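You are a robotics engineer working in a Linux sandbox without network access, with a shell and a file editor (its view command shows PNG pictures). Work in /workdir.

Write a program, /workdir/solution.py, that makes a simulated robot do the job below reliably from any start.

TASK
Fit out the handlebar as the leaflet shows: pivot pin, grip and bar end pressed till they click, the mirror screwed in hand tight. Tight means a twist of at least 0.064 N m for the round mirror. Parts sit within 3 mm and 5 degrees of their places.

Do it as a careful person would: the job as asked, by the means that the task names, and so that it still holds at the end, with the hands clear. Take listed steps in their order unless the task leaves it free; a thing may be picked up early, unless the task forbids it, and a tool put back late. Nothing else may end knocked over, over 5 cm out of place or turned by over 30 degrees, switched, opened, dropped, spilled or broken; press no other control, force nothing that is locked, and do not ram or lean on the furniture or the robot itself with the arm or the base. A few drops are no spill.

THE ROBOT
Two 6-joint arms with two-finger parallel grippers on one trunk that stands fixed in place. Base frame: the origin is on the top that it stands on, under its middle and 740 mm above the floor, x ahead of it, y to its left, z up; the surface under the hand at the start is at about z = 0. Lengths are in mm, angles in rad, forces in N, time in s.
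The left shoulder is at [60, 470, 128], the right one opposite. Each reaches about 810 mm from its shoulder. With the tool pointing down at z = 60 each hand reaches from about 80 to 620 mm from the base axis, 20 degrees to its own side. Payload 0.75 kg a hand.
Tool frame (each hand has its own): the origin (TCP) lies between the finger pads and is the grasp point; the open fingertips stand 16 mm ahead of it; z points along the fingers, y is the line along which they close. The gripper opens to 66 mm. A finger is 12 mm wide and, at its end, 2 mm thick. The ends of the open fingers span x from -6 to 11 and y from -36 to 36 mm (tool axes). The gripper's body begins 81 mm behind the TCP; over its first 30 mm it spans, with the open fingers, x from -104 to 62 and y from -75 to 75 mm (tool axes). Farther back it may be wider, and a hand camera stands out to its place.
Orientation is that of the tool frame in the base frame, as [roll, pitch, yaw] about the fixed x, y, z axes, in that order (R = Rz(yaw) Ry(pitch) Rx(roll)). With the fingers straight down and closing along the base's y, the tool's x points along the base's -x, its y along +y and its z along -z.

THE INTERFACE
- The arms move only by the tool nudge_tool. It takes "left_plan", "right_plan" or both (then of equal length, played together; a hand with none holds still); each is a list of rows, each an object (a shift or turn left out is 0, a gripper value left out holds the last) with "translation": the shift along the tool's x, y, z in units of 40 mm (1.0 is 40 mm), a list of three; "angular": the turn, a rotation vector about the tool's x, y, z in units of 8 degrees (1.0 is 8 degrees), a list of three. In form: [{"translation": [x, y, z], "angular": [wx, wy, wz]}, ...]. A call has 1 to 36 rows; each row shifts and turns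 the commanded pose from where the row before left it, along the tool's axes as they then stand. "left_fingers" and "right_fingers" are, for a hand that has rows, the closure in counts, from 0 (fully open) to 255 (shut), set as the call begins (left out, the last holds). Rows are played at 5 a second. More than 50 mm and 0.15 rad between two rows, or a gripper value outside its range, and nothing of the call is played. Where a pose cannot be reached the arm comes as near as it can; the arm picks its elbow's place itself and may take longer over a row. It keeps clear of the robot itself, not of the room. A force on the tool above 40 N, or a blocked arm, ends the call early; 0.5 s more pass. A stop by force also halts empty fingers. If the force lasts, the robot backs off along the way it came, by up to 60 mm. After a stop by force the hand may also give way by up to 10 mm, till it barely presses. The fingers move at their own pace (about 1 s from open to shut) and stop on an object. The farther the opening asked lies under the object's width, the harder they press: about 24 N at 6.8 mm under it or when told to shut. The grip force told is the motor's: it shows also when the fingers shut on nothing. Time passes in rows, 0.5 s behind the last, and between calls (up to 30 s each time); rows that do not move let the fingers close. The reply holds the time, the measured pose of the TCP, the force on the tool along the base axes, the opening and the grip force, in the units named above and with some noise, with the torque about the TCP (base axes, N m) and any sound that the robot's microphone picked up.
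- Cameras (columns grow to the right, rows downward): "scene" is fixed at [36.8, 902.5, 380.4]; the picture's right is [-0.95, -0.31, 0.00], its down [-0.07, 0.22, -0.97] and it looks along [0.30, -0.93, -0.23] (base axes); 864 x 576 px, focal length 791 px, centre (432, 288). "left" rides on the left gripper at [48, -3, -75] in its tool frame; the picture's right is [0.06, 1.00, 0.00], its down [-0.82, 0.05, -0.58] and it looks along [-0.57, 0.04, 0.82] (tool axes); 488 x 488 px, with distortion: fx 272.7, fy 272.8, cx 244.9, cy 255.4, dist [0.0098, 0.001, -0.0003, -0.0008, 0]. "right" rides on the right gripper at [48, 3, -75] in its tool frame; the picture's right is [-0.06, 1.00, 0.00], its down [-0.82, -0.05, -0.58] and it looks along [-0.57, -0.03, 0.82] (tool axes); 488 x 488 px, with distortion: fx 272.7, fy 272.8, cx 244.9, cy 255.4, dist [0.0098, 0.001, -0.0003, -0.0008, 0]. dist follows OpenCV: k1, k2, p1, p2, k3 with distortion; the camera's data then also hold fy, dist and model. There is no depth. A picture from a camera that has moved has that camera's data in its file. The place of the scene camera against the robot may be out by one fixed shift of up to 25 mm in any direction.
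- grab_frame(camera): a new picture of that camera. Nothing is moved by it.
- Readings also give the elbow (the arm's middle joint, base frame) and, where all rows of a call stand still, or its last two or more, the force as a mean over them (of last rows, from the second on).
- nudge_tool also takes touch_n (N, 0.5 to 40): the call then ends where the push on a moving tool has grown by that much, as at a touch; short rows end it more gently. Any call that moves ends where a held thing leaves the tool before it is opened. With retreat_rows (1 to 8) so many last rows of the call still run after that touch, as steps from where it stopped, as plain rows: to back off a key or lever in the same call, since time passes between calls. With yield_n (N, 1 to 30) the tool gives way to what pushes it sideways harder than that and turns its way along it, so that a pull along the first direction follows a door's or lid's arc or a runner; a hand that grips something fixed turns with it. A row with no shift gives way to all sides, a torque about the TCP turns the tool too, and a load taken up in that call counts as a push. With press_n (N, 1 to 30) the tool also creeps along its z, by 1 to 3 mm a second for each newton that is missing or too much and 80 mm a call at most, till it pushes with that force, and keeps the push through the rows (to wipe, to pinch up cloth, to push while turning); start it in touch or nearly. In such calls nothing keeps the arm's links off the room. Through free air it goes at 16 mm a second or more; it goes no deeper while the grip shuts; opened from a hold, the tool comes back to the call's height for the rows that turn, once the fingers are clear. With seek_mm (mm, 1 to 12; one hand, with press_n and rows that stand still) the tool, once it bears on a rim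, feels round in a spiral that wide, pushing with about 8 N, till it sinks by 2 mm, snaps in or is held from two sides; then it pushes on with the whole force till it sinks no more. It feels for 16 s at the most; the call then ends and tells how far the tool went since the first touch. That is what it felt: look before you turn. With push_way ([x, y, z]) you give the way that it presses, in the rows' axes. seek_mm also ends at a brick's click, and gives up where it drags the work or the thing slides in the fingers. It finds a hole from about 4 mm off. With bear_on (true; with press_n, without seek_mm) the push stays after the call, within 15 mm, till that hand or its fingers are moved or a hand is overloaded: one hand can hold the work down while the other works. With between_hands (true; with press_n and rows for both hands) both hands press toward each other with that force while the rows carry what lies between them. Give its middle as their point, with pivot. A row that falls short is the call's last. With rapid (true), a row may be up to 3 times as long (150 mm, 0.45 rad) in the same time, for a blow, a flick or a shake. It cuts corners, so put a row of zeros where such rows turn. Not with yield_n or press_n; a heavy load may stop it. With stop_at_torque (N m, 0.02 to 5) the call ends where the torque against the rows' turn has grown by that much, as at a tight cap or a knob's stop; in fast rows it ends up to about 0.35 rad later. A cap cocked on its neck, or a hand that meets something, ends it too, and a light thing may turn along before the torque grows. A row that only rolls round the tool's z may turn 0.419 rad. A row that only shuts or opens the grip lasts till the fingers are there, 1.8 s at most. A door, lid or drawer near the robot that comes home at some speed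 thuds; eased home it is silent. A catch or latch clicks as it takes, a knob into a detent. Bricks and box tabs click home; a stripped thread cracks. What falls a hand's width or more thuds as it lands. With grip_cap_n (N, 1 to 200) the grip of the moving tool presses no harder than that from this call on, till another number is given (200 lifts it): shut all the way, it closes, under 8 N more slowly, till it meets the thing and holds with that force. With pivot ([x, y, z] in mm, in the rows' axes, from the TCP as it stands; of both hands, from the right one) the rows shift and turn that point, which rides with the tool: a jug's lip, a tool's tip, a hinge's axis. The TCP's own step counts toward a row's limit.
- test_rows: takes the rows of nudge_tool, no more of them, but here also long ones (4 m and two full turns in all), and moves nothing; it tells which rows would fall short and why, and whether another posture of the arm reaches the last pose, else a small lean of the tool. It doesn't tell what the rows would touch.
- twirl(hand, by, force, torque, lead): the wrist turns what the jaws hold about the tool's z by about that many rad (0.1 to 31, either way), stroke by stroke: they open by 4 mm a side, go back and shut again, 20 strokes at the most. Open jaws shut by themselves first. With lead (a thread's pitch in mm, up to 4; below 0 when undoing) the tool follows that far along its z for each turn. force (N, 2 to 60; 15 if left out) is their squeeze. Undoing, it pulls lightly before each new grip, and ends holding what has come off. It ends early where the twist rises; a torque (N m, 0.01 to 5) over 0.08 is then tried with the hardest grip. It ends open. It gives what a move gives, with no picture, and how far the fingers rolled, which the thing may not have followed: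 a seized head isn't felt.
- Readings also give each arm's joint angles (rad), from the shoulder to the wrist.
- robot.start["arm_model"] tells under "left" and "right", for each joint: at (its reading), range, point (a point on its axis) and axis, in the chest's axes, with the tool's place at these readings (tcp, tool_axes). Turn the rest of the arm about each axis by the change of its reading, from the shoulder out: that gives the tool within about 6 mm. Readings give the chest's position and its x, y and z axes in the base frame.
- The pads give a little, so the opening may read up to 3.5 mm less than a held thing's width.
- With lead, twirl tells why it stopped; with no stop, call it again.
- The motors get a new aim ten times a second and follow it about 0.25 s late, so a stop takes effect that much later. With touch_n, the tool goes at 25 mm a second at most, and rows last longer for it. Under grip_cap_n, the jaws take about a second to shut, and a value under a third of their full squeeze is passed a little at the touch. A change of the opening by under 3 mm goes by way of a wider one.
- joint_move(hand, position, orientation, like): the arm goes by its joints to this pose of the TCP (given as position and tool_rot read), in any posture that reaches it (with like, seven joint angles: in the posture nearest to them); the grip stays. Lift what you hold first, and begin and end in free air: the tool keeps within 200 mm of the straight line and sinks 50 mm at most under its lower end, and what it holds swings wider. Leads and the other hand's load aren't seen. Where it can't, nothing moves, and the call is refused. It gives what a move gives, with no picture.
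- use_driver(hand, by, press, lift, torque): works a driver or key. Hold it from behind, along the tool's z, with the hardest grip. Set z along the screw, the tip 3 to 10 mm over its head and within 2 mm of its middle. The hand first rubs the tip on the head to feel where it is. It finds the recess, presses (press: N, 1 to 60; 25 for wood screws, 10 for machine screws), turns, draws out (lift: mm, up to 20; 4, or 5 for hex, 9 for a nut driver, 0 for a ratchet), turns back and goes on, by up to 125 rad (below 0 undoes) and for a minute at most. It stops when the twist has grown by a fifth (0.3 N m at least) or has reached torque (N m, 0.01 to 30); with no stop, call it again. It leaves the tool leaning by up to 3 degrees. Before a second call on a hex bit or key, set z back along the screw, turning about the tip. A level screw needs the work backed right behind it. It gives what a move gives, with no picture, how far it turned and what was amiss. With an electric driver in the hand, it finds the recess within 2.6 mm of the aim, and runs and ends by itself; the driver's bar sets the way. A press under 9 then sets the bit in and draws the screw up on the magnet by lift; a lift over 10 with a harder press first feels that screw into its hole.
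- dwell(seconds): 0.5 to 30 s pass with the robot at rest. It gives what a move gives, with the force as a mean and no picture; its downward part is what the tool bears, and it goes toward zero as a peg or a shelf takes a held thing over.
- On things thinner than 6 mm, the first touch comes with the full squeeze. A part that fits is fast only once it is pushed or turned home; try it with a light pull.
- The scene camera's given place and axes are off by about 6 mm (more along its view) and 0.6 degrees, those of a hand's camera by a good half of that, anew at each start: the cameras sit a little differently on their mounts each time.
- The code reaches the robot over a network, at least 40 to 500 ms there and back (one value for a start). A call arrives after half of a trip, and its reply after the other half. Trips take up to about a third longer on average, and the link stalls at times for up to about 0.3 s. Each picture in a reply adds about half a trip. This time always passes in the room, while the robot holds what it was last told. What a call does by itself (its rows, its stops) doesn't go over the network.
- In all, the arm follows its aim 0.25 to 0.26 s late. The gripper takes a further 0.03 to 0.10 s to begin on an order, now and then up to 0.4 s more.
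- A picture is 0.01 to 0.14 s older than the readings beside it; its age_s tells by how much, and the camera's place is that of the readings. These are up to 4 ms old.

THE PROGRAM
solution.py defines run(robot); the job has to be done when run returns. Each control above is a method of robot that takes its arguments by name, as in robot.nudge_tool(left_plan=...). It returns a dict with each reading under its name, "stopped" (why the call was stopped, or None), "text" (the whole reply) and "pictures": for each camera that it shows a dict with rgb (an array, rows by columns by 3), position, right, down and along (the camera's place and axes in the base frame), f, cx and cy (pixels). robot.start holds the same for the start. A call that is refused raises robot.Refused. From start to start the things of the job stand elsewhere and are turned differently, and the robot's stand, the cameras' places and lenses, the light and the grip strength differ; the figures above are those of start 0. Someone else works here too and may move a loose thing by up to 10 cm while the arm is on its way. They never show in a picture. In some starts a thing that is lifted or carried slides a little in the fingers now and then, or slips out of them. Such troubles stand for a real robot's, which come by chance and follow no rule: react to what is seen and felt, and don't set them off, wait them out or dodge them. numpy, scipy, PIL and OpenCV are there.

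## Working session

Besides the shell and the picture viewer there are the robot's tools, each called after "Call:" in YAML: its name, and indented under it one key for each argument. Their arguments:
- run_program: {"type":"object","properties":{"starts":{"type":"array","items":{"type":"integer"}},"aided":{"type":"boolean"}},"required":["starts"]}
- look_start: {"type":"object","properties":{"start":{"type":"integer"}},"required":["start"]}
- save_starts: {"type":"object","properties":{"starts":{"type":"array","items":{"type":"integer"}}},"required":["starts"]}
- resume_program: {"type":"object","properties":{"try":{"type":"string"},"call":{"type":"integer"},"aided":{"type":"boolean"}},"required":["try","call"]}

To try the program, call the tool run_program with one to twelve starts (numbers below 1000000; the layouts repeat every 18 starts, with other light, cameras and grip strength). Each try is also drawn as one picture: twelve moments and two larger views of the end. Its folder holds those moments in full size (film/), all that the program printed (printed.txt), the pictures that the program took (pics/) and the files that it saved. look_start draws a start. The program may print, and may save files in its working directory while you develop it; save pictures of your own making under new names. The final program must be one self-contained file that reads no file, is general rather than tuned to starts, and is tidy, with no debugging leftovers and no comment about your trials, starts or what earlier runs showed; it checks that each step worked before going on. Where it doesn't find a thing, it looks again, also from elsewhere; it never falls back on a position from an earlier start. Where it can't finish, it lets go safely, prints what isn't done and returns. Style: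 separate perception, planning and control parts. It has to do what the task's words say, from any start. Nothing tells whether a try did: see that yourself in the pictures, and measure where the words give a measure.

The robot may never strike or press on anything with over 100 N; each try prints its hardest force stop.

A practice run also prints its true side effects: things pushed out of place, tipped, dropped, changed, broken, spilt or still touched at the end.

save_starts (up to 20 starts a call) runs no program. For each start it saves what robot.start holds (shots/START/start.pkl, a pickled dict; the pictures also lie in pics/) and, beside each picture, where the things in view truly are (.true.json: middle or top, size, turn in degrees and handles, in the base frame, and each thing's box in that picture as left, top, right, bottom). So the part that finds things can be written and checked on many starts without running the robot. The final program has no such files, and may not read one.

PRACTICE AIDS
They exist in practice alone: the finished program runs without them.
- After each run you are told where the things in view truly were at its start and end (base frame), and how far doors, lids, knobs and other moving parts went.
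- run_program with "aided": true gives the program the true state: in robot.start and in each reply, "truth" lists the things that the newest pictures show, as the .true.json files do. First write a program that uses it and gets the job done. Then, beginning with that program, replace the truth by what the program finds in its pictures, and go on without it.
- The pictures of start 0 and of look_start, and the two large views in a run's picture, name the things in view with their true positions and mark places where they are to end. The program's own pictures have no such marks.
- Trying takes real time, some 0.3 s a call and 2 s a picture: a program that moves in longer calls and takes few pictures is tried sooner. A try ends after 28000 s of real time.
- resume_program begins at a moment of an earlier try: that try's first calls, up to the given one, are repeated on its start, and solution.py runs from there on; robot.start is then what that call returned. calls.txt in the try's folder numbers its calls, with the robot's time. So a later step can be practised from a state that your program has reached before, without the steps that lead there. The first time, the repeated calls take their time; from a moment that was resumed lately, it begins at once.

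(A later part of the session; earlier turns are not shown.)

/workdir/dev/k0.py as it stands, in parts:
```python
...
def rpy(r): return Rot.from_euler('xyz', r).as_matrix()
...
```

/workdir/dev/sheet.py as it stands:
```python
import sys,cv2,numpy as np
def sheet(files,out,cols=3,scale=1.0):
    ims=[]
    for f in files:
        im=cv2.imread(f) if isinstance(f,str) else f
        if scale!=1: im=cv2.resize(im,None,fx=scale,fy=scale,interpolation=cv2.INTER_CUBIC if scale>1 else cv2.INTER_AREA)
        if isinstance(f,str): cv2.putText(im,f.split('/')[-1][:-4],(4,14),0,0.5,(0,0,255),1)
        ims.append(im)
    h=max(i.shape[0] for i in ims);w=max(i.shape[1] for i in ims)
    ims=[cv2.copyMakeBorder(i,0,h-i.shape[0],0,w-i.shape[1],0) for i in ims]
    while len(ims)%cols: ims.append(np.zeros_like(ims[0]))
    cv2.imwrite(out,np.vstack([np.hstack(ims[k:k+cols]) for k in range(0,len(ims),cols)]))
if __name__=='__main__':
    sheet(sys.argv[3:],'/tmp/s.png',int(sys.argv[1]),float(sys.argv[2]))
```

View /tmp/s.png

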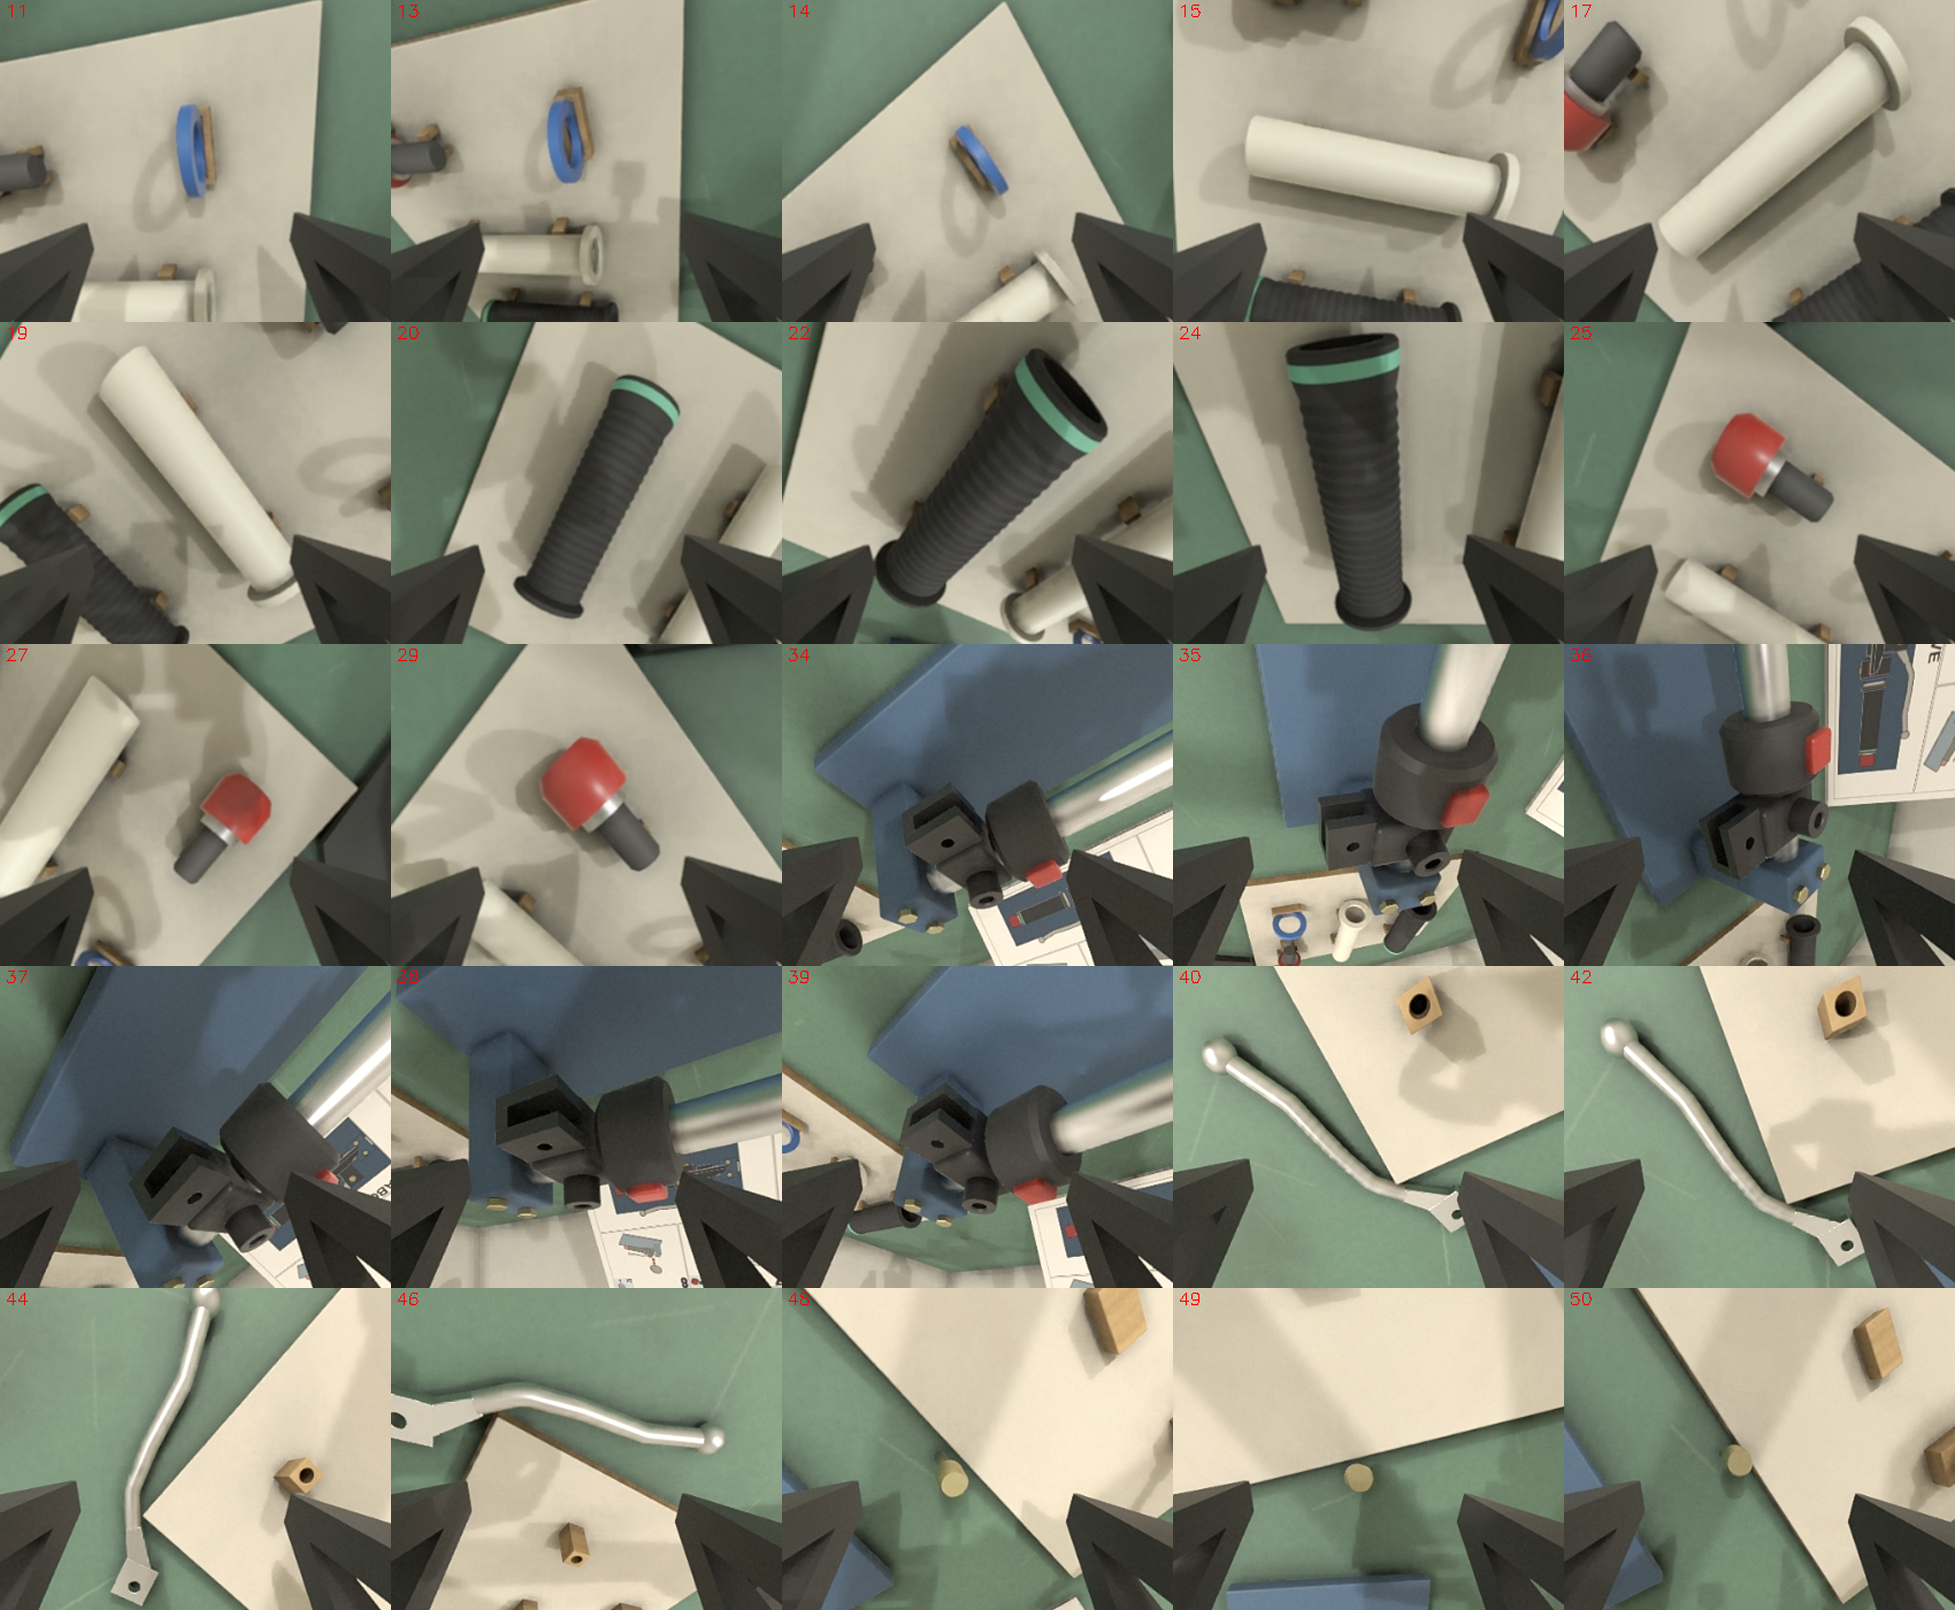

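```bash
mkdir -p /workdir/src && cd /workdir && cat > src/a_geometry.py <<'EOF'
"""Fit out a handlebar: lever, pivot pin, thrust ring, throttle tube, grip, bar end, mirror.

Lengths are in mm and angles in rad unless a name says otherwise. Poses are 4 x 4 matrices.
"""
import itertools
from dataclasses import dataclass, field

import cv2
import numpy as np
from scipy.optimize import least_squares
from scipy.spatial import ConvexHull
from scipy.spatial.transform import Rotation

# ======================================================================================
# Geometry
# ======================================================================================

DEG = np.pi / 180
EX, EY, EZ = np.eye(3)


def rotation(vector):
    return cv2.Rodrigues(np.asarray(vector, float).reshape(3, 1))[0]


def rotation_vector(matrix):
    return Rotation.from_matrix(matrix[:3, :3]).as_rotvec()


def pose(position=(0, 0, 0), turn=None):
    matrix = np.eye(4)
    matrix[:3, 3] = position
    if turn is not None:
        matrix[:3, :3] = turn
    return matrix


def shift(x=0.0, y=0.0, z=0.0):
    return pose((x, y, z))


def spin(axis, angle):
    return pose(turn=rotation(np.asarray(axis) * angle))


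def flat_pose(x, y, yaw, z=0.0):
    return pose((x, y, z), rotation(EZ * yaw))


def yaw_of(matrix):
    return np.arctan2(matrix[1, 0], matrix[0, 0])


def inverse(matrix):
    return pose(-matrix[:3, :3].T @ matrix[:3, 3], matrix[:3, :3].T)


def place(matrix, points):
    return np.asarray(points, float) @ matrix[:3, :3].T + matrix[:3, 3]


def step_pose(step):
    """The pose of a six-vector: a shift and a rotation vector."""
    return pose(step[:3], rotation(step[3:]))


def step_between(first, second):
    """The six-vector that leads from one pose to another, in the axes of the first."""
    relative = inverse(first) @ second
    return np.r_[relative[:3, 3], rotation_vector(relative)]


def blend(first, second, share):
    return first @ step_pose(step_between(first, second) * share)


def unit(vector):
    return np.asarray(vector, float) / np.linalg.norm(vector)


def wrap(angle):
    return (angle + np.pi) % (2 * np.pi) - np.pi


def turn_between(first, second):
    """The least rotation that takes one direction to another."""
    axis = np.cross(first, second)
    sine = np.linalg.norm(axis)
    return rotation(axis * np.arctan2(sine, np.dot(first, second)) / max(sine, 1e-12))


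def spread(shifts, turns_deg):
    """A pose covariance from standard deviations along and about the axes."""
    return np.diag(np.r_[np.ones(3) * shifts, np.ones(3) * turns_deg * DEG] ** 2)


def carried(covariance, frame):
    """A pose covariance given in some frame, as it shows at another frame placed within it."""
    turn, (x, y, z) = frame[:3, :3].T, frame[:3, 3]
    lever = np.array([[0, z, -y], [-z, 0, x], [y, -x, 0]])
    change = np.block([[turn, turn @ lever], [np.zeros((3, 3)), turn]])
    return change @ covariance @ change.T


class Piece:
    """A convex solid of one paint. Trust is the weight of its edges in a fit."""

    def __init__(self, points, paint, trust=1.0, creases=True):
        self.points, self.paint, self.trust = np.array(points, float), paint, trust
        hull = ConvexHull(self.points)
        self.planes = hull.equations[np.unique(hull.equations.round(5), axis=0, return_index=True)[1]]
        self.centre = (self.points.min(0) + self.points.max(0)) / 2
        self.radius = np.linalg.norm(self.points - self.centre, axis=1).max()
        face = np.repeat(np.arange(len(hull.simplices)), 3)
        other = hull.neighbors.ravel()
        ends = hull.simplices[:, [[1, 2], [0, 2], [0, 1]]].reshape(-1, 2)
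        first, second = hull.equations[face], hull.equations[other]
        bend = np.sum(first[:, :3] * second[:, :3], axis=1)
        keep = (face < other) & (bend < 0.99999)
        self.ends, self.first, self.second = ends[keep], first[keep], second[keep]
        self.crease = (bend[keep] < 0.6) & creases

    def depth(self, points):
        """How far points lie outside (above 0) or inside (below 0)."""
        return (points @ self.planes[:, :3].T + self.planes[:, 3]).max(axis=1)

    def hides(self, eye, points, grow):
        """Which points cannot be seen from the eye, with the solid grown by a margin."""
        rays = points - eye
        share = np.clip(rays @ (self.centre - eye) / np.sum(rays ** 2, axis=1), 0, 1)
        near = np.linalg.norm(eye + rays * share[:, None] - self.centre, axis=1) < self.radius + grow + 1
        start = self.planes[:, :3] @ eye + self.planes[:, 3] - grow
        slope = rays[near] @ self.planes[:, :3].T
        cut = -start / np.where(np.abs(slope) < 1e-9, 1e-9, slope)
        enter = np.where(slope < 0, cut, 0).max(axis=1, initial=0)
        leave = np.where(slope >= 0, cut, 1).min(axis=1, initial=1)
        near[near] = enter < leave
        return near


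def box(x, y, z, paint, bevel=0.0, **options):
    corners = np.array(list(itertools.product(x, y, z)), float)
    if bevel:
        inward = -np.sign(corners - corners.mean(0)) * bevel
        corners = np.vstack([corners + inward * (1 - axis) for axis in np.eye(3)])
    return Piece(corners, paint, **options)


def lathe(axis, profile, paint, at=(0, 0, 0), sides=32, **options):
    """A solid of revolution about x, y or z (0, 1, 2) from (height, radius) pairs."""
    points = []
    for height, radius in profile:
        angles = np.arange(sides if radius else 1) * 2 * np.pi / sides
        ring = np.c_[np.full(len(angles), height), radius * np.cos(angles), radius * np.sin(angles)]
        points.append(np.roll(ring, axis, axis=1))
    return Piece(np.vstack(points) + at, paint, **options)


def rod(axis, start, end, radius, paint, **options):
    return lathe(axis, [(start, radius), (end, radius)], paint, **options)


def hole(axis, height, side, radius, **options):
    """The mouth of a bore, as a flat mark on the face that looks to one side (1 or -1)."""
    return lathe(axis, [(height + 0.02 * side, radius), (height + 0.06 * side, 0)], None, **options)


def prism(outline, z, paint, **options):
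    return Piece([(x, y, height) for x, y in outline for height in z], paint, **options)


def ball(centre, radius, paint, **options):
    profile = [(-radius * np.cos(a), radius * np.sin(a)) for a in np.linspace(0, np.pi, 11)[1:-1]]
    return lathe(0, [(-radius, 0)] + profile + [(radius, 0)], paint, at=centre, sides=20,
                 creases=False, **options)


def bent_rod(path, width, height, paint, **options):
    """Pieces of an oval rod along a path in the plane z = 0; width and height are half axes."""
    path = np.c_[np.array(path, float), np.zeros(len(path))]
    along = np.diff(path, axis=0)
    along /= np.linalg.norm(along, axis=1)[:, None]
    across = np.cross(EZ, np.vstack([along[:1], along[:-1] + along[1:], along[-1:]]))
    angles = np.arange(20)[:, None] * np.pi / 10
    rings = [point + unit(side) * w * np.cos(angles) + EZ * h * np.sin(angles)
             for point, side, w, h in zip(path, across, width, height)]
    return [Piece(np.vstack(pair), paint, creases=False, **options) for pair in zip(rings, rings[1:])]
EOF
cat > src/c_vision.py <<'EOF'


# ======================================================================================
# Perception: pictures and the fitting of shapes to their edges
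# ======================================================================================

class View:
    """One picture, the pose of its camera in the base frame, and what hides parts of it."""

    def __init__(self, picture, camera, covers=(), balance=(1, 1, 1)):
        self.rgb = picture["rgb"].astype(np.float32) * np.float32(balance)
        self.smooth = cv2.GaussianBlur(self.rgb, (0, 0), 0.7)
        self.focal = np.array([picture["f"], picture.get("fy", picture["f"])])
        self.middle = np.array([picture["cx"], picture["cy"]]) - 0.5
        self.lens = np.array(picture.get("dist", np.zeros(5)), float)
        self.size = np.array(self.rgb.shape[1::-1])
        self.camera, self.covers = camera, list(covers)
        self._directions = {}

    def project(self, points):
        """Pixels of points given in the camera's frame."""
        depth = np.maximum(points[..., 2], 5.0)
        x, y = np.clip(points[..., 0] / depth, -3, 3), np.clip(points[..., 1] / depth, -3, 3)
        k1, k2, p1, p2, k3 = self.lens
        r2 = np.minimum(x * x + y * y, 2.0)
        gain = 1 + r2 * (k1 + r2 * (k2 + r2 * k3))
        bent = [x * gain + 2 * p1 * x * y + p2 * (r2 + 2 * x * x),
                y * gain + 2 * p2 * x * y + p1 * (r2 + 2 * y * y)]
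        return np.stack(bent, axis=-1) * self.focal + self.middle

    def pixels(self, points):
        return self.project(place(inverse(self.camera), points))

    def rays(self, pixels):
        """Directions in the base frame through pixels."""
        matrix = np.array([[self.focal[0], 0, self.middle[0]], [0, self.focal[1], self.middle[1]], EZ])
        flat = cv2.undistortPoints(np.asarray(pixels, float).reshape(-1, 1, 2), matrix, self.lens)[:, 0]
        return np.c_[flat, np.ones(len(flat))] @ self.camera[:3, :3].T

    def on_level(self, pixels, z):
        rays, eye = self.rays(pixels), self.camera[:3, 3]
        return eye + rays * ((z - eye[2]) / np.minimum(rays[:, 2], -0.02))[:, None]

    def inside(self, pixels, margin=3):
        return np.all((pixels > margin) & (pixels < self.size - 1 - margin), axis=-1)

    def hidden(self, points, grow=1.2):
        """Which points (base frame) lie behind the fingers or another known thing."""
        result = np.zeros(len(points), bool)
        for shape, where in self.covers:
            back = inverse(where)
            eye, local = place(back, self.camera[:3, 3]), place(back, points)
            for piece in shape:
                result |= piece.hides(eye, local, grow)
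        return result

    @staticmethod
    def sample(image, pixels):
        pixels = pixels.astype(np.float32)
        return cv2.remap(image, pixels[..., 0], pixels[..., 1], cv2.INTER_LINEAR,
                         borderMode=cv2.BORDER_CONSTANT)

    def directions(self, blur):
        """The edge field: the doubled angle of the colour gradient, saturating with contrast."""
        if not self._directions:
            image = np.log(cv2.GaussianBlur(self.rgb, (0, 0), 1.0) + 25)
            gx, gy = (cv2.Sobel(image, -1, dx, 1 - dx, scale=0.125) for dx in (1, 0))
            xx, yy, xy = (gx * gx).sum(2), (gy * gy).sum(2), (gx * gy).sum(2)
            self._directions[0] = np.dstack([xx - yy, 2 * xy]) / (xx + yy + 0.003)[..., None]
        if blur not in self._directions:
            self._directions[blur] = cv2.GaussianBlur(self._directions[0], (0, 0), blur)
        return self._directions[blur]


@dataclass
class Outline:
    """Points on the visible edges of a shape, in the shape's frame."""
    points: np.ndarray
    tangents: np.ndarray
    trust: np.ndarray
    piece: np.ndarray
    source: np.ndarray

    def __getitem__(self, index):
        return Outline(*(values[index] for values in vars(self).values()))

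    def __len__(self):
        return len(self.points)


def outline(shape, where, view, spacing=4.0):
    """Samples the edges of a shape that a view shows, about every so many pixels."""
    to_camera = inverse(view.camera) @ where
    eye = inverse(to_camera)[:3, 3]
    rows = [np.zeros((0, 11))]
    for index, piece in enumerate(shape):
        if not piece.trust:
            continue
        first, second = (faces[:, :3] @ eye + faces[:, 3] > 0 for faces in (piece.first, piece.second))
        ends = piece.ends[(first != second) | (piece.crease & first)]
        if not len(ends):
            continue
        start, end = piece.points[ends[:, 0]], piece.points[ends[:, 1]]
        sight = (start + end) / 2 - eye
        lengths = np.linalg.norm(np.cross(end - start, sight), axis=1) / np.sum(sight ** 2, axis=1)
        marks = np.cumsum(lengths) * view.focal[0]
        step = min(spacing, marks[-1] / 12)
        at = np.arange(step / 2, marks[-1], step)
        edge = np.searchsorted(marks, at)
        share = 1 - (marks[edge] - at) / (lengths[edge] * view.focal[0])
        along = (end - start)[edge]
        rows.append(np.c_[start[edge] + along * share[:, None], along / np.linalg.norm(along, axis=1)[:, None],
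                          np.full(len(at), piece.trust), np.full(len(at), index), ends[edge], share])
    rows = np.vstack(rows)
    found = Outline(rows[:, :3], rows[:, 3:6], rows[:, 6], rows[:, 7].astype(int), rows[:, 8:])
    local = place(to_camera, found.points)
    found = found[(local[:, 2] > 20) & view.inside(view.project(local))]
    seen = ~view.hidden(place(where, found.points))
    sight = eye - found.points
    lifted = found.points + 0.3 * sight / np.linalg.norm(sight, axis=1)[:, None]
    for index, piece in enumerate(shape):
        if piece.paint:
            seen &= ~piece.hides(eye, lifted, -0.1) | (found.piece == index)
    return found[seen]


def edge_normals(view, to_camera, edges):
    pixels = view.project(place(to_camera, edges.points))
    along = view.project(place(to_camera, edges.points + 0.1 * edges.tangents)) - pixels
    along /= np.linalg.norm(along, axis=1)[:, None] + 1e-9
    return pixels, np.c_[-along[:, 1], along[:, 0]]


def edge_peaks(view, pixels, normals, reach):
    """Offsets and strengths of the colour edges on a short line across each sample."""
    offsets = np.arange(-reach - 1, reach + 1.01, 0.5)
    line = pixels[:, None] + normals[:, None] * offsets[:, None]
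    along = np.c_[normals[:, 1], -normals[:, 0]][:, None]
    profile = sum(view.sample(view.smooth, line + along * side) for side in (-1.3, 0, 1.3)) / 3
    slope = np.linalg.norm(profile[:, 3:] - profile[:, :-3], axis=2) / 1.5
    level = (profile[:, 3:] + profile[:, :-3]).mean(axis=2) / 2 + 25
    before, middle, after = slope[:, :-2], slope[:, 1:-1], slope[:, 2:]
    peak = (middle > before) & (middle >= after)
    fine = 0.25 * (before - after) / np.minimum(before - 2 * middle + after, -1e-6)
    contrast = (middle / level[:, 1:-1]) ** 2
    strength = np.where(peak, contrast / (contrast + 0.06 ** 2), 0)
    best = np.argsort(-strength, axis=1)[:, :4]
    where = offsets[1:-4] + 0.75 + np.clip(fine, -0.5, 0.5)
    return np.take_along_axis(where, best, 1), np.take_along_axis(strength, best, 1)


@dataclass
class Fit:
    """A fitted pose, its covariance in its own axes, and how well the picture bears it out."""
    pose: np.ndarray
    covariance: np.ndarray
    support: float = 0.0
    count: int = 0
    information: np.ndarray = field(default_factory=lambda: np.zeros((6, 6)))


def field_scores(view, edges, poses, blur):
    """How well the edge field follows an outline at each of many poses."""
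    to_camera = inverse(view.camera) @ poses
    turns = to_camera[:, :3, :3].transpose(0, 2, 1)
    local = edges.points @ turns + to_camera[:, None, :3, 3]
    heading = edges.tangents @ turns
    tx, ty = (heading[..., i] * local[..., 2] - heading[..., 2] * local[..., i] for i in (0, 1))
    seen = view.sample(view.directions(blur), view.project(local))
    match = (seen[..., 0] * (ty * ty - tx * tx) - seen[..., 1] * 2 * tx * ty) / (tx * tx + ty * ty + 1e-9)
    return match @ edges.trust / edges.trust.sum()


def step_poses(steps):
    poses = np.tile(np.eye(4), (len(steps), 1, 1))
    poses[:, :3, :3], poses[:, :3, 3] = Rotation.from_rotvec(steps[:, 3:]).as_matrix(), steps[:, :3]
    return poses


def search_pose(shape, view, guess, covariance):
    """Coarse alignment: a population of poses drawn round the guess closes in on the edge field."""
    edges = outline(shape, guess, view, 6.0)
    if len(edges) < 8:
        return guess
    edges = edges[::len(edges) // 200 + 1]
    random, weights = np.random.default_rng(0), np.linalg.inv(covariance)
    elite = np.zeros((1, 6))
    steps = random.multivariate_normal(np.zeros(6), covariance, 1500, method="cholesky")
    for blur, scale in ((3, 0.5), (3, 0.35), (2, 0.25), (2, 0.15), (1, 0.1), (1, 0.05), (1, 0)):
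        steps = np.vstack([elite, steps])
        scores = field_scores(view, edges, guess @ step_poses(steps), blur)
        scores -= 0.002 * np.sum(steps @ weights * steps, axis=1)
        elite = steps[np.argsort(-scores)[:25]]
        around = 0.3 * np.cov(elite.T) + 0.5 * scale ** 2 * covariance + 1e-9 * covariance
        steps = np.repeat(elite, 16, 0) + random.multivariate_normal(np.zeros(6), around, 400, method="eigh")
    return guess @ step_pose(elite[0])


def match_edges(shape, view, where, reach):
    """The outline at a pose, the nearby edges, and how each sample moves with the pose."""
    edges = outline(shape, where, view)
    to_camera = inverse(view.camera) @ where
    pixels, normals = edge_normals(view, to_camera, edges)
    if len(edges) < 8:
        return None
    moved = [view.project(place(to_camera, edges.points + 0.01 * axis)) - pixels for axis in np.eye(3)]
    pull = np.stack([np.sum(step * normals, axis=1) for step in moved], axis=1) / 0.01
    return (edges, np.c_[pull, np.cross(edges.points, pull)]) + edge_peaks(view, pixels, normals, reach)


def soft_match(offsets, strengths, expected, width):
    """Each sample's most likely edge offset and the belief in it."""
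    misses = offsets - expected[:, None]
    odds = strengths * np.exp(-0.5 * (misses / width) ** 2)
    total = odds.sum(axis=1)
    return np.sum(odds * offsets, axis=1) / (total + 1e-9), total / (total + 0.25)


def fit_pose(shape, view, guess, covariance, search=True):
    """Fits a shape to a view, starting from a guess with that covariance."""
    where = search_pose(shape, view, guess, covariance) if search else guess
    prior = np.linalg.inv(covariance)
    for reach, widths in ((6, (2.5, 2, 1.5, 1.2)), (4, (1.2, 1, 0.8)), (3, (0.8, 0.7, 0.7))):
        matches = match_edges(shape, view, where, reach)
        if matches is None:
            return Fit(guess, covariance)
        edges, slopes, offsets, strengths = matches
        step, back = np.zeros(6), step_between(where, guess)
        for width in widths:
            target, belief = soft_match(offsets, strengths, slopes @ step, width)
            weighted = slopes.T * (belief * edges.trust / (width + 0.3) ** 2)
            information = weighted @ slopes
            step = np.linalg.solve(information + prior, weighted @ target + prior @ back)
        where = where @ step_pose(step)
    support = np.average(belief, weights=edges.trust) / 0.8
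    return Fit(where, np.linalg.inv(information + prior), support, len(edges), information)
EOF
cat > dev/calib.py <<'EOF'
import sys,pickle,json,time; sys.path.insert(0,'/workdir/dev')
exec(open('/workdir/src/a_geometry.py').read()); exec(open('/workdir/src/c_vision.py').read())
import k0
from sheet import sheet
np.set_printoptions(suppress=True,linewidth=200,precision=2)
def campose(p): 
    R=Rotation.from_matrix(np.c_[p['right'],p['down'],p['along']]).as_matrix(); return pose(p['position'],R)
def toolpose(h,r): return pose(r[h+'_position'],k0.rpy(r[h+'_tool_rot']))
def draw(view,items,scale=2,crop=None,gamma=.75):
    im=(255*(np.clip(view.rgb[...,::-1],0,255)/255)**gamma).astype('uint8')
    im=cv2.resize(im,None,fx=scale,fy=scale,interpolation=cv2.INTER_CUBIC); allp=[]
    for k,(shape,where) in enumerate(items):
        e=outline(shape,where,view,3.0); px=view.pixels(place(where,e.points)); allp.append(px)
        for u in (px+.5)*scale-.5: cv2.circle(im,tuple(np.round(u*16).astype(int)),12,[(0,255,255),(255,0,255),(0,255,0),(0,128,255),(255,255,0)][k%5],-1,cv2.LINE_AA,4)
    if crop:
        px=np.vstack(allp); c=(px.min(0)+px.max(0))/2 if len(px) else np.array([244,244])
        if not np.isscalar(crop): c=view.pixels(np.array(crop[1],float)); crop=crop[0]
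        a=np.clip(c-crop/2,0,view.size-crop).astype(int)*scale; im=im[a[1]:a[1]+crop*scale,a[0]:a[0]+crop*scale]
    return im
def calibrate(build,P,free,views,poses,cov,rounds=((5,2),(4,1.5),(3,1.0),(3,.8),(3,.7),(3,.7)),sig=3.0,local=None):
    P=dict(P);P0=dict(P);g=list(poses);poses=list(poses);prior=np.linalg.inv(cov);n=len(free)
    for reach,width in rounds:
        shape=build(P); alt=[build({**P,k:P[k]+0.01}) for k in free]
        H=np.eye(n)/sig**2; b=np.array([P0[k]-P[k] for k in free])/sig**2; blocks=[]; res=[]
        for i,v in enumerate(views):
            m=match_edges(shape,v,poses[i],reach)
            if m is None: blocks.append(None); continue
            e,J,off,st=m; t,bel=soft_match(off,st,np.zeros(len(e)),width); w=bel*e.trust/(width+.3)**2
            D=np.zeros((len(e),n))
            for k in range(n):
                for pi in np.unique(e.piece):
                    d=(alt[k][pi].points-shape[pi].points)/.01
                    if not d.any(): continue
                    s=e.piece==pi; a=e.source[s]
                    D[s,k]=np.sum((d[a[:,0].astype(int)]*(1-a[:,2:])+d[a[:,1].astype(int)]*a[:,2:])*J[s,:3],1)
            A=np.linalg.inv((J.T*w)@J+prior); B=(J.T*w)@D; c=(J.T*w)@t+prior@step_between(poses[i],g[i])
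            H+=(D.T*w)@D-B.T@A@B; b+=(D.T*w)@t-B.T@A@c; blocks.append((A,B,c)); res.append((np.average(bel,weights=e.trust)/.8,np.sqrt(np.average(t**2,weights=w))))
        d=np.linalg.solve(H,b) if n else np.zeros(0)
        for k,x in zip(free,d): P[k]+=x
        for i,bl in enumerate(blocks):
            if bl: poses[i]=poses[i]@step_pose(bl[0]@(bl[2]-bl[1]@d))
    sd=np.sqrt(np.diag(np.linalg.inv(H)))
    print(' '.join('%s=%.2f(%.2f)'%(k,P[k],s) for k,s in zip(free,sd))); res=np.array(res); print('support',res[:,0],'rms',res[:,1].mean())
    return P,poses
S6=pickle.load(open('/workdir/runs/006_start0/log.pkl','rb'))
S4=pickle.load(open('/workdir/runs/004_start10/log.pkl','rb'))[1]
EOF
cat > /tmp/t.py <<'EOF'
exec(open('/workdir/dev/calib.py').read())
sheet([(255*(S6[i][3]['rgb'][150:,:,::-1]/255)**.6).astype('uint8') for i in (0,2,4,5,7,9)],'/tmp/s.png',3,1.35)
for i in range(10):
    t,h,r,p,_=S6[i]; print(h,r[h+'_gripper_width'],step_between(toolpose(h,r),campose(p))*[1,1,1,57.3,57.3,57.3])
EOF
python3 /tmp/t.py
```

```text
right 66.0 [ 46.9    2.75 -75.21 -26.93 -28.51  90.15]
right 50.0 [ 46.98   3.14 -75.26 -26.85 -28.63  90.12]
right 35.2 [ 46.82   3.05 -75.42 -26.85 -28.5   90.19]
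right 19.2 [ 46.87   2.97 -75.35 -26.86 -28.52  90.19]
right 0.0 [ 46.88   2.97 -75.33 -26.82 -28.52  90.13]
left 66.0 [ 48.19  -4.4  -74.19 -28.12 -26.48  83.56]
left 50.0 [ 48.26  -4.37 -74.31 -28.07 -26.38  83.62]
left 35.2 [ 48.26  -4.54 -74.31 -28.06 -26.41  83.54]
left 19.2 [ 48.27  -4.43 -74.3  -28.05 -26.47  83.55]
left 0.0 [ 48.02  -4.23 -74.2  -28.07 -26.42  83.62]
```

View /tmp/s.png

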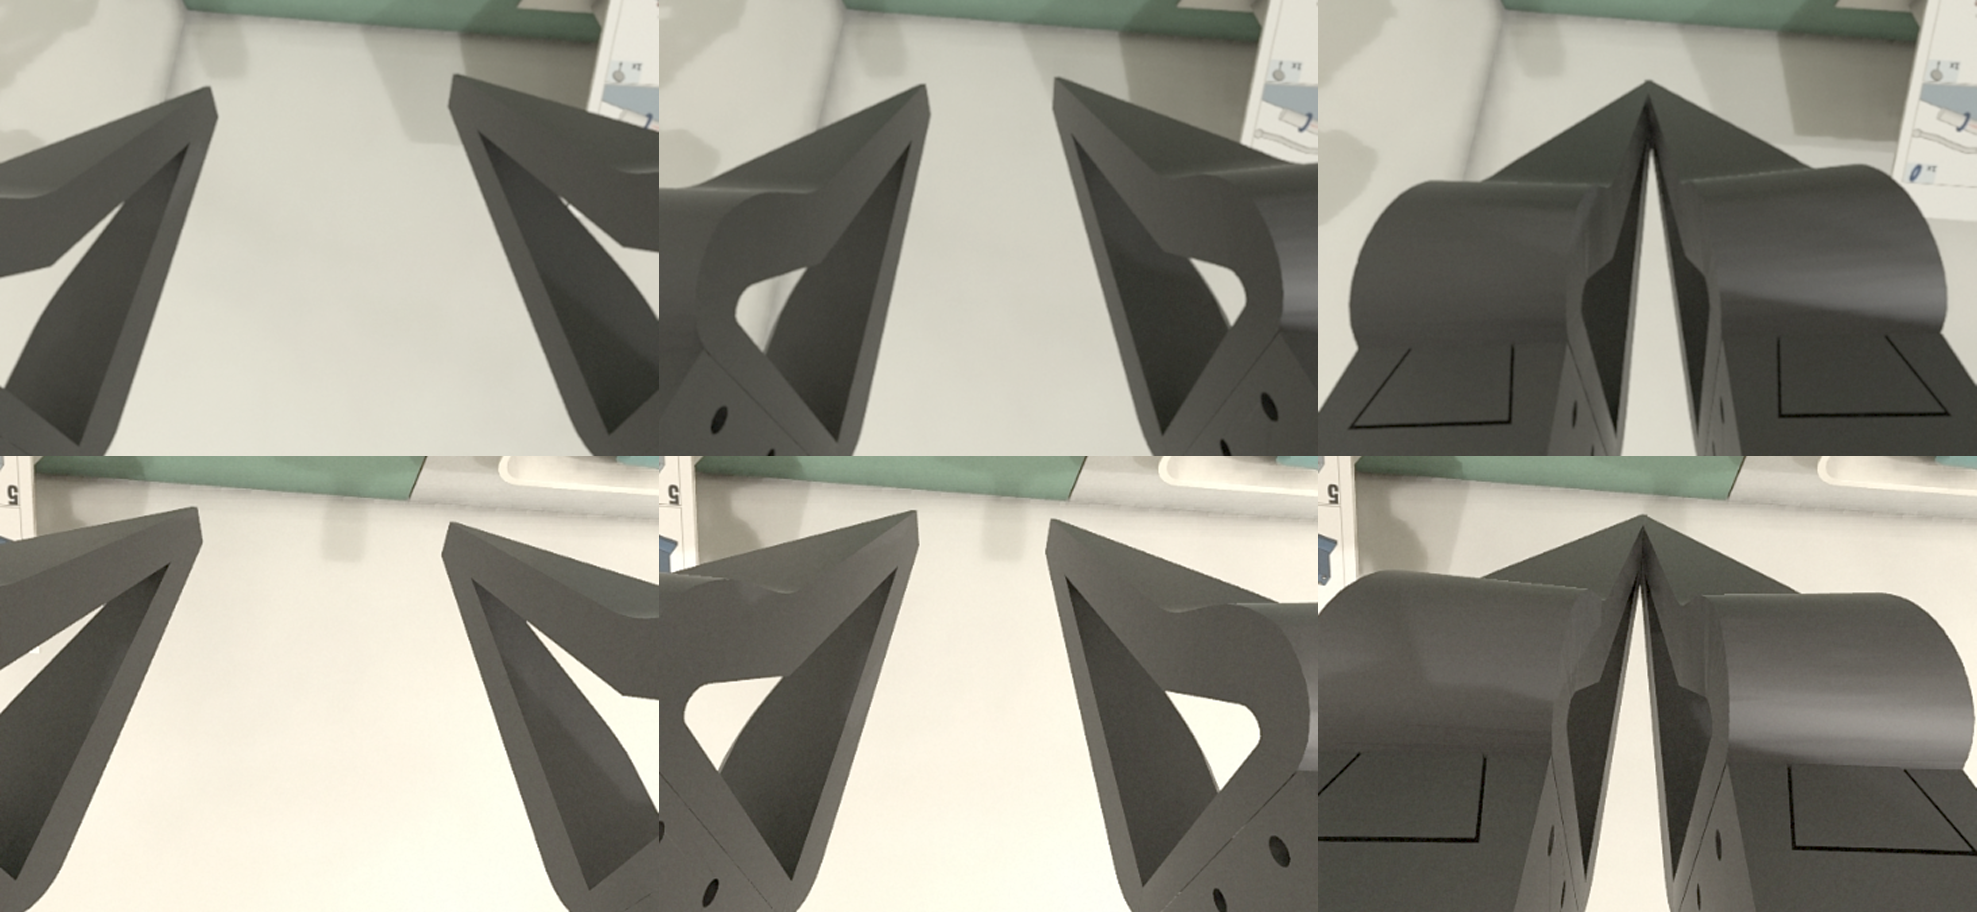

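```bash
cd /workdir; cat > /tmp/t.py <<'EOF'
exec(open('/workdir/dev/calib.py').read())
def px(u,v,col,row): return np.array([(u-659*col+.5)/1.35-.5,(v-456*row+.5)/1.35-.5+150])
obs={'tipnear':[(0,-1,211,88),(0,1,454,75),(2,-1,926,86),(2,1,1055,78),(5,-1,197,508),(5,1,449,523),(7,-1,917,511),(7,1,1050,519)],
'tipfar':[(0,-1,217,118),(0,1,448,106),(2,-1,930,115),(2,1,1053,108),(5,-1,202,542),(5,1,442,556),(7,-1,919,545),(7,1,1046,552)],
'apex':[(0,-1,190,141),(0,1,478,129),(2,-1,911,141),(2,1,1071,133),(5,-1,171,562),(5,1,471,578),(7,-1,897,567),(7,1,1065,575)],
'bottom':[(0,-1,80,445),(0,1,608,433),(2,-1,837,441),(2,1,1163,433),(5,-1,15,880),(5,1,590,889),(7,-1,791,880),(7,1,1143,885)],
'farbase':[(0,-1,115,440),(0,1,566,425),(2,-1,859,440),(2,1,1140,425),(5,-1,62,877),(5,1,543,880),(7,-1,815,875),(7,1,1117,880)],
'knee':[(0,-1,52,193),(2,-1,820,192),(2,1,1164,175),(5,1,630,617),(7,-1,793,593),(7,1,1168,610)],
'innerknee':[(0,-1,52,265),(0,1,624,246),(2,-1,822,263),(2,1,1165,252),(5,1,624,694),(7,-1,786,675),(7,1,1165,690)],
'outerknee':[(2,-1,700,186),(2,1,1292,163),(4,-1,1487,181),(4,1,1806,168),(9,-1,1480,577),(9,1,1797,593)],
'bumpin':[(2,-1,790,192),(2,1,1200,175),(4,-1,1590,184),(4,1,1705,180),(9,-1,1585,590),(9,1,1710,596)],
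'bumpout':[(4,-1,1425,182),(4,1,1865,166),(9,-1,1385,571),(9,1,1885,594)]}
pos={0:(0,0),2:(1,0),4:(2,0),5:(0,1),7:(1,1),9:(2,1)}
V={i:View(S6[i][3],inverse(toolpose(S6[i][1],S6[i][2]))@campose(S6[i][3])) for i in pos}
def f(x):
    r=list(x[:12]/np.tile([2,2,2,.005,.005,.005],2))
    for k,(n,o) in enumerate(obs.items()):
        X=x[12+3*k:15+3*k]
        for i,s,u,v in o:
            w=S6[i][2][S6[i][1]+'_gripper_width']; d=x[:6] if i<5 else x[6:12]
            r+=list(V[i].pixels(place(step_pose(d),[X[0],s*(X[1]+w/2),X[2]]))-px(u,v,*pos[i]))
    return r
s=least_squares(f,np.r_[np.zeros(12),np.tile([10,0,-20],len(obs))],loss='soft_l1')
print(s.x[:12].reshape(2,6),np.std(s.fun))
for k,n in enumerate(obs): print(n,s.x[12+3*k:15+3*k])
for i in range(18):
    s=pickle.load(open(f'shots/{i}/start.pkl','rb'))
    print(i,*[(step_between(toolpose(h,s),campose(s['pictures'][h]))*[1,1,1,57.3,57.3,57.3]).round(1) for h in('left','right')],s['pictures']['left']['f'],s['pictures']['left']['cx'],s['pictures']['left']['dist'][:2],s['pictures']['left']['rgb'].shape)
EOF
python3 /tmp/t.py
```

```text
[[-3.96  0.5  -0.21  0.01  0.    0.02]
 [ 3.83 -3.49  0.22  0.   -0.   -0.  ]] 1.763489032310921
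tipnear [ 6.87 -0.24 15.97]
tipfar [-2.6  -0.11 15.77]
apex [ 0.3   1.98 -0.74]
bottom [-18.82   7.29 -54.7 ]
farbase [-32.63   8.6  -49.65]
knee [ 17.29   5.99 -36.96]
innerknee [  8.96   6.04 -42.7 ]
outerknee [ 21.99  18.11 -40.69]
bumpin [ 22.24   6.73 -42.5 ]
bumpout [ 23.15  26.04 -41.95]
0 [ 48.1  -4.3 -74.3 -28.1 -26.5  83.6] [ 47.3   3.2 -75.7 -26.9 -28.6  90.2] 272.7 244.9 [0.01 0.  ] (488, 488, 3)
1 [ 46.7  -2.8 -74.4 -28.  -26.4  83.6] [ 47.9   3.  -76.1 -27.  -28.5  90.2] 272.7 244.9 [0.01 0.  ] (488, 488, 3)
2 [ 47.9  -1.5 -74.3 -28.  -26.5  83.6] [ 48.3   2.9 -76.2 -26.8 -28.5  90.3] 272.7 244.9 [0.01 0.  ] (488, 488, 3)
3 [ 46.6  -2.7 -74.5 -28.1 -26.4  83.5] [ 48.4   3.4 -75.8 -27.  -28.5  90.2] 272.7 244.9 [0.01 0.  ] (488, 488, 3)
4 [ 47.6  -1.3 -74.4 -28.1 -26.5  83.6] [ 48.3   2.8 -75.8 -26.9 -28.4  90.2] 272.7 244.9 [0.01 0.  ] (488, 488, 3)
5 [ 49.2  -1.7 -74.4 -28.1 -26.5  83.6] [ 48.    2.4 -75.8 -26.9 -28.5  90.2] 272.7 244.9 [0.01 0.  ] (488, 488, 3)
6 [ 46.9  -3.8 -74.2 -28.1 -26.5  83.5] [ 47.6   3.4 -75.8 -26.9 -28.5  90.2] 272.7 244.9 [0.01 0.  ] (488, 488, 3)
7 [ 48.5  -3.9 -74.4 -28.1 -26.5  83.6] [ 47.8   3.  -75.6 -27.  -28.6  90.2] 272.7 244.9 [0.01 0.  ] (488, 488, 3)
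8 [ 46.9  -2.7 -74.4 -28.1 -26.4  83.7] [ 48.1   3.5 -75.8 -26.8 -28.6  90.3] 272.7 244.9 [0.01 0.  ] (488, 488, 3)
9 [ 46.9  -3.4 -74.3 -28.  -26.5  83.7] [ 48.1   3.3 -75.6 -26.9 -28.5  90.2] 272.7 244.9 [0.01 0.  ] (488, 488, 3)
10 [ 47.9  -4.  -74.5 -28.1 -26.4  83.6] [ 47.7   3.  -76.  -26.9 -28.4  90.2] 272.7 244.9 [0.01 0.  ] (488, 488, 3)
11 [ 47.3  -1.8 -74.4 -28.  -26.3  83.7] [ 48.4   2.8 -75.5 -26.9 -28.4  90.3] 272.7 244.9 [0.01 0.  ] (488, 488, 3)
12 [ 46.9  -3.  -74.5 -28.2 -26.4  83.7] [ 48.    3.3 -75.5 -26.9 -28.5  90.2] 272.7 244.9 [0.01 0.  ] (488, 488, 3)
13 [ 47.2  -2.4 -74.3 -28.1 -26.4  83.5] [ 48.4   3.  -75.6 -26.9 -28.5  90.2] 272.7 244.9 [0.01 0.  ] (488, 488, 3)
14 [ 48.5  -1.9 -74.6 -27.9 -26.5  83.5] [ 48.3   2.3 -75.7 -26.8 -28.5  90.1] 272.7 244.9 [0.01 0.  ] (488, 488, 3)
15 [ 47.4  -1.6 -74.4 -28.  -26.3  83.5] [ 48.7   2.8 -75.9 -26.8 -28.4  90.2] 272.7 244.9 [0.01 0.  ] (488, 488, 3)
16 [ 47.   -3.7 -74.5 -28.1 -26.5  83.7] [ 47.8   3.4 -75.6 -26.8 -28.5  90.2] 272.7 244.9 [0.01 0.  ] (488, 488, 3)
17 [ 47.9  -1.7 -74.4 -28.1 -26.3  83.6] [ 48.4   3.  -75.7 -26.9 -28.5  90.2] 272.7 244.9 [0.01 0.  ] (488, 488, 3)
```

```bash
cd /workdir; python3 - <<'EOF'
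s=open('dev/calib.py').read()
s=s.replace("""        shape=build(P); alt=[build({**P,k:P[k]+0.01}) for k in free]
""","""        cache={}
""").replace("""            m=match_edges(shape,v,poses[i],reach)""","""            key=local[i] if local else None
            if key not in cache:
                a_=(key,) if local else (); cache[key]=(build(P,*a_),[build({**P,k:P[k]+0.01},*a_) for k in free])
            shape,alt=cache[key]
            m=match_edges(shape,v,poses[i],reach)""")
open('dev/calib.py','w').write(s)
EOF
cat > /tmp/t.py <<'EOF'
exec(open('/workdir/dev/calib.py').read())
P=dict(nx=6.9,fx=-2.6,tz=16,ty=-.1,to=1.2,bx=-32.6,by=8.6,kx=17.3,ky=6,ox=21.5,oy=18,ax=.3,ay=2,az=-.7,cx=-18.8,cy=7.3,ix=9,iy=6)
def build(P,w):
    out=[];globals().update({'_'+k:v for k,v in P.items()})
    for s in(-1,1):
        m=lambda pts:(np.array(pts)+[0,w/2,0])*[1,s,1]
        out.append(Piece(m([(_nx,_ty,_tz),(_nx,_to,_tz),(_fx,_ty,_tz),(_fx,_to,_tz),(_bx,_by,-50),(_bx,20,-50),(_kx,_ky,-37),(_ox,_oy,-40.7)]),'black',creases=False))
        out.append(Piece(m([(x,y,z) for x,z in((-33,-50),(19,-38),(24,-44),(26,-52),(24,-80),(-33,-80)) for y in(8,29)]),'black',trust=0))
    return out
views=[];ws=[]
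for i in range(10):
    t,h,r,p,_=S6[i]; w=r[h+'_gripper_width']
    if w>10: views.append(View(p,inverse(toolpose(h,r))@campose(p))); ws.append(w)
for i in range(1,18):
    s=pickle.load(open(f'shots/{i}/start.pkl','rb'))
    for h in('left','right'): views.append(View(s['pictures'][h],inverse(toolpose(h,s))@campose(s['pictures'][h]))); ws.append(66.)
cov=spread(3,.4)
t=time.time()
fits=[fit_pose(build(P,w),v,np.eye(4),cov) for v,w in zip(views,ws)]; print((time.time()-t)/len(fits))
import calib
free=['nx','fx','ty','to','bx','by','ox','oy']
P,poses=calibrate(build,P,free,views,[f.pose for f in fits],cov,local=ws)
D=np.array([step_between(np.eye(4),p)*[1,1,1,57.3,57.3,57.3] for p in poses]);print(D[:8]);print(D[8:].mean(0),D[8:].std(0))
sheet([draw(views[i],[(build(P,ws[i]),poses[i])],1)[150:] for i in(0,2,3,5,10,13)],'/tmp/s.png',3,1.2)
EOF
python3 /tmp/t.py
```

```text
0.2633370558420817
nx=7.04(0.45) fx=-2.91(0.45) ty=-0.09(0.03) to=1.74(0.16) bx=-28.82(0.48) by=7.13(0.09) ox=17.40(0.51) oy=27.55(0.79)
support [0.99 0.99 0.98 0.98 0.98 0.99 0.99 0.98 0.95 0.95 0.97 0.94 0.96 0.98 0.95 0.97 0.98 0.95 0.99 0.95 0.97 0.97 0.97 0.98 0.97 0.96 0.96 0.97 0.99 0.98 0.98 0.97 0.97 0.98 0.96 0.97 0.94 0.98 0.98
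 0.95 0.96 0.97] rms 0.16071900858661334
[[-3.66  0.07 -0.04 -0.2  -0.62  0.25]
 [-3.63  0.27 -0.11 -0.15 -0.6   0.15]
 [-4.04  0.25  0.63 -0.33 -0.47  0.  ]
 [-4.97  0.11  2.85 -0.27 -0.54 -0.06]
 [ 3.81 -3.34  0.87  0.27 -0.9   0.04]
 [ 4.02 -3.3   0.88  0.28 -0.64  0.11]
 [ 3.65 -3.46  1.73  0.38 -0.59  0.15]
 [ 2.9  -3.4   3.56  0.45 -0.59  0.31]]
[ 1.88  0.52 -1.61 -0.09 -0.78 -0.05] [2.45 2.04 3.65 0.27 0.22 0.24]
```

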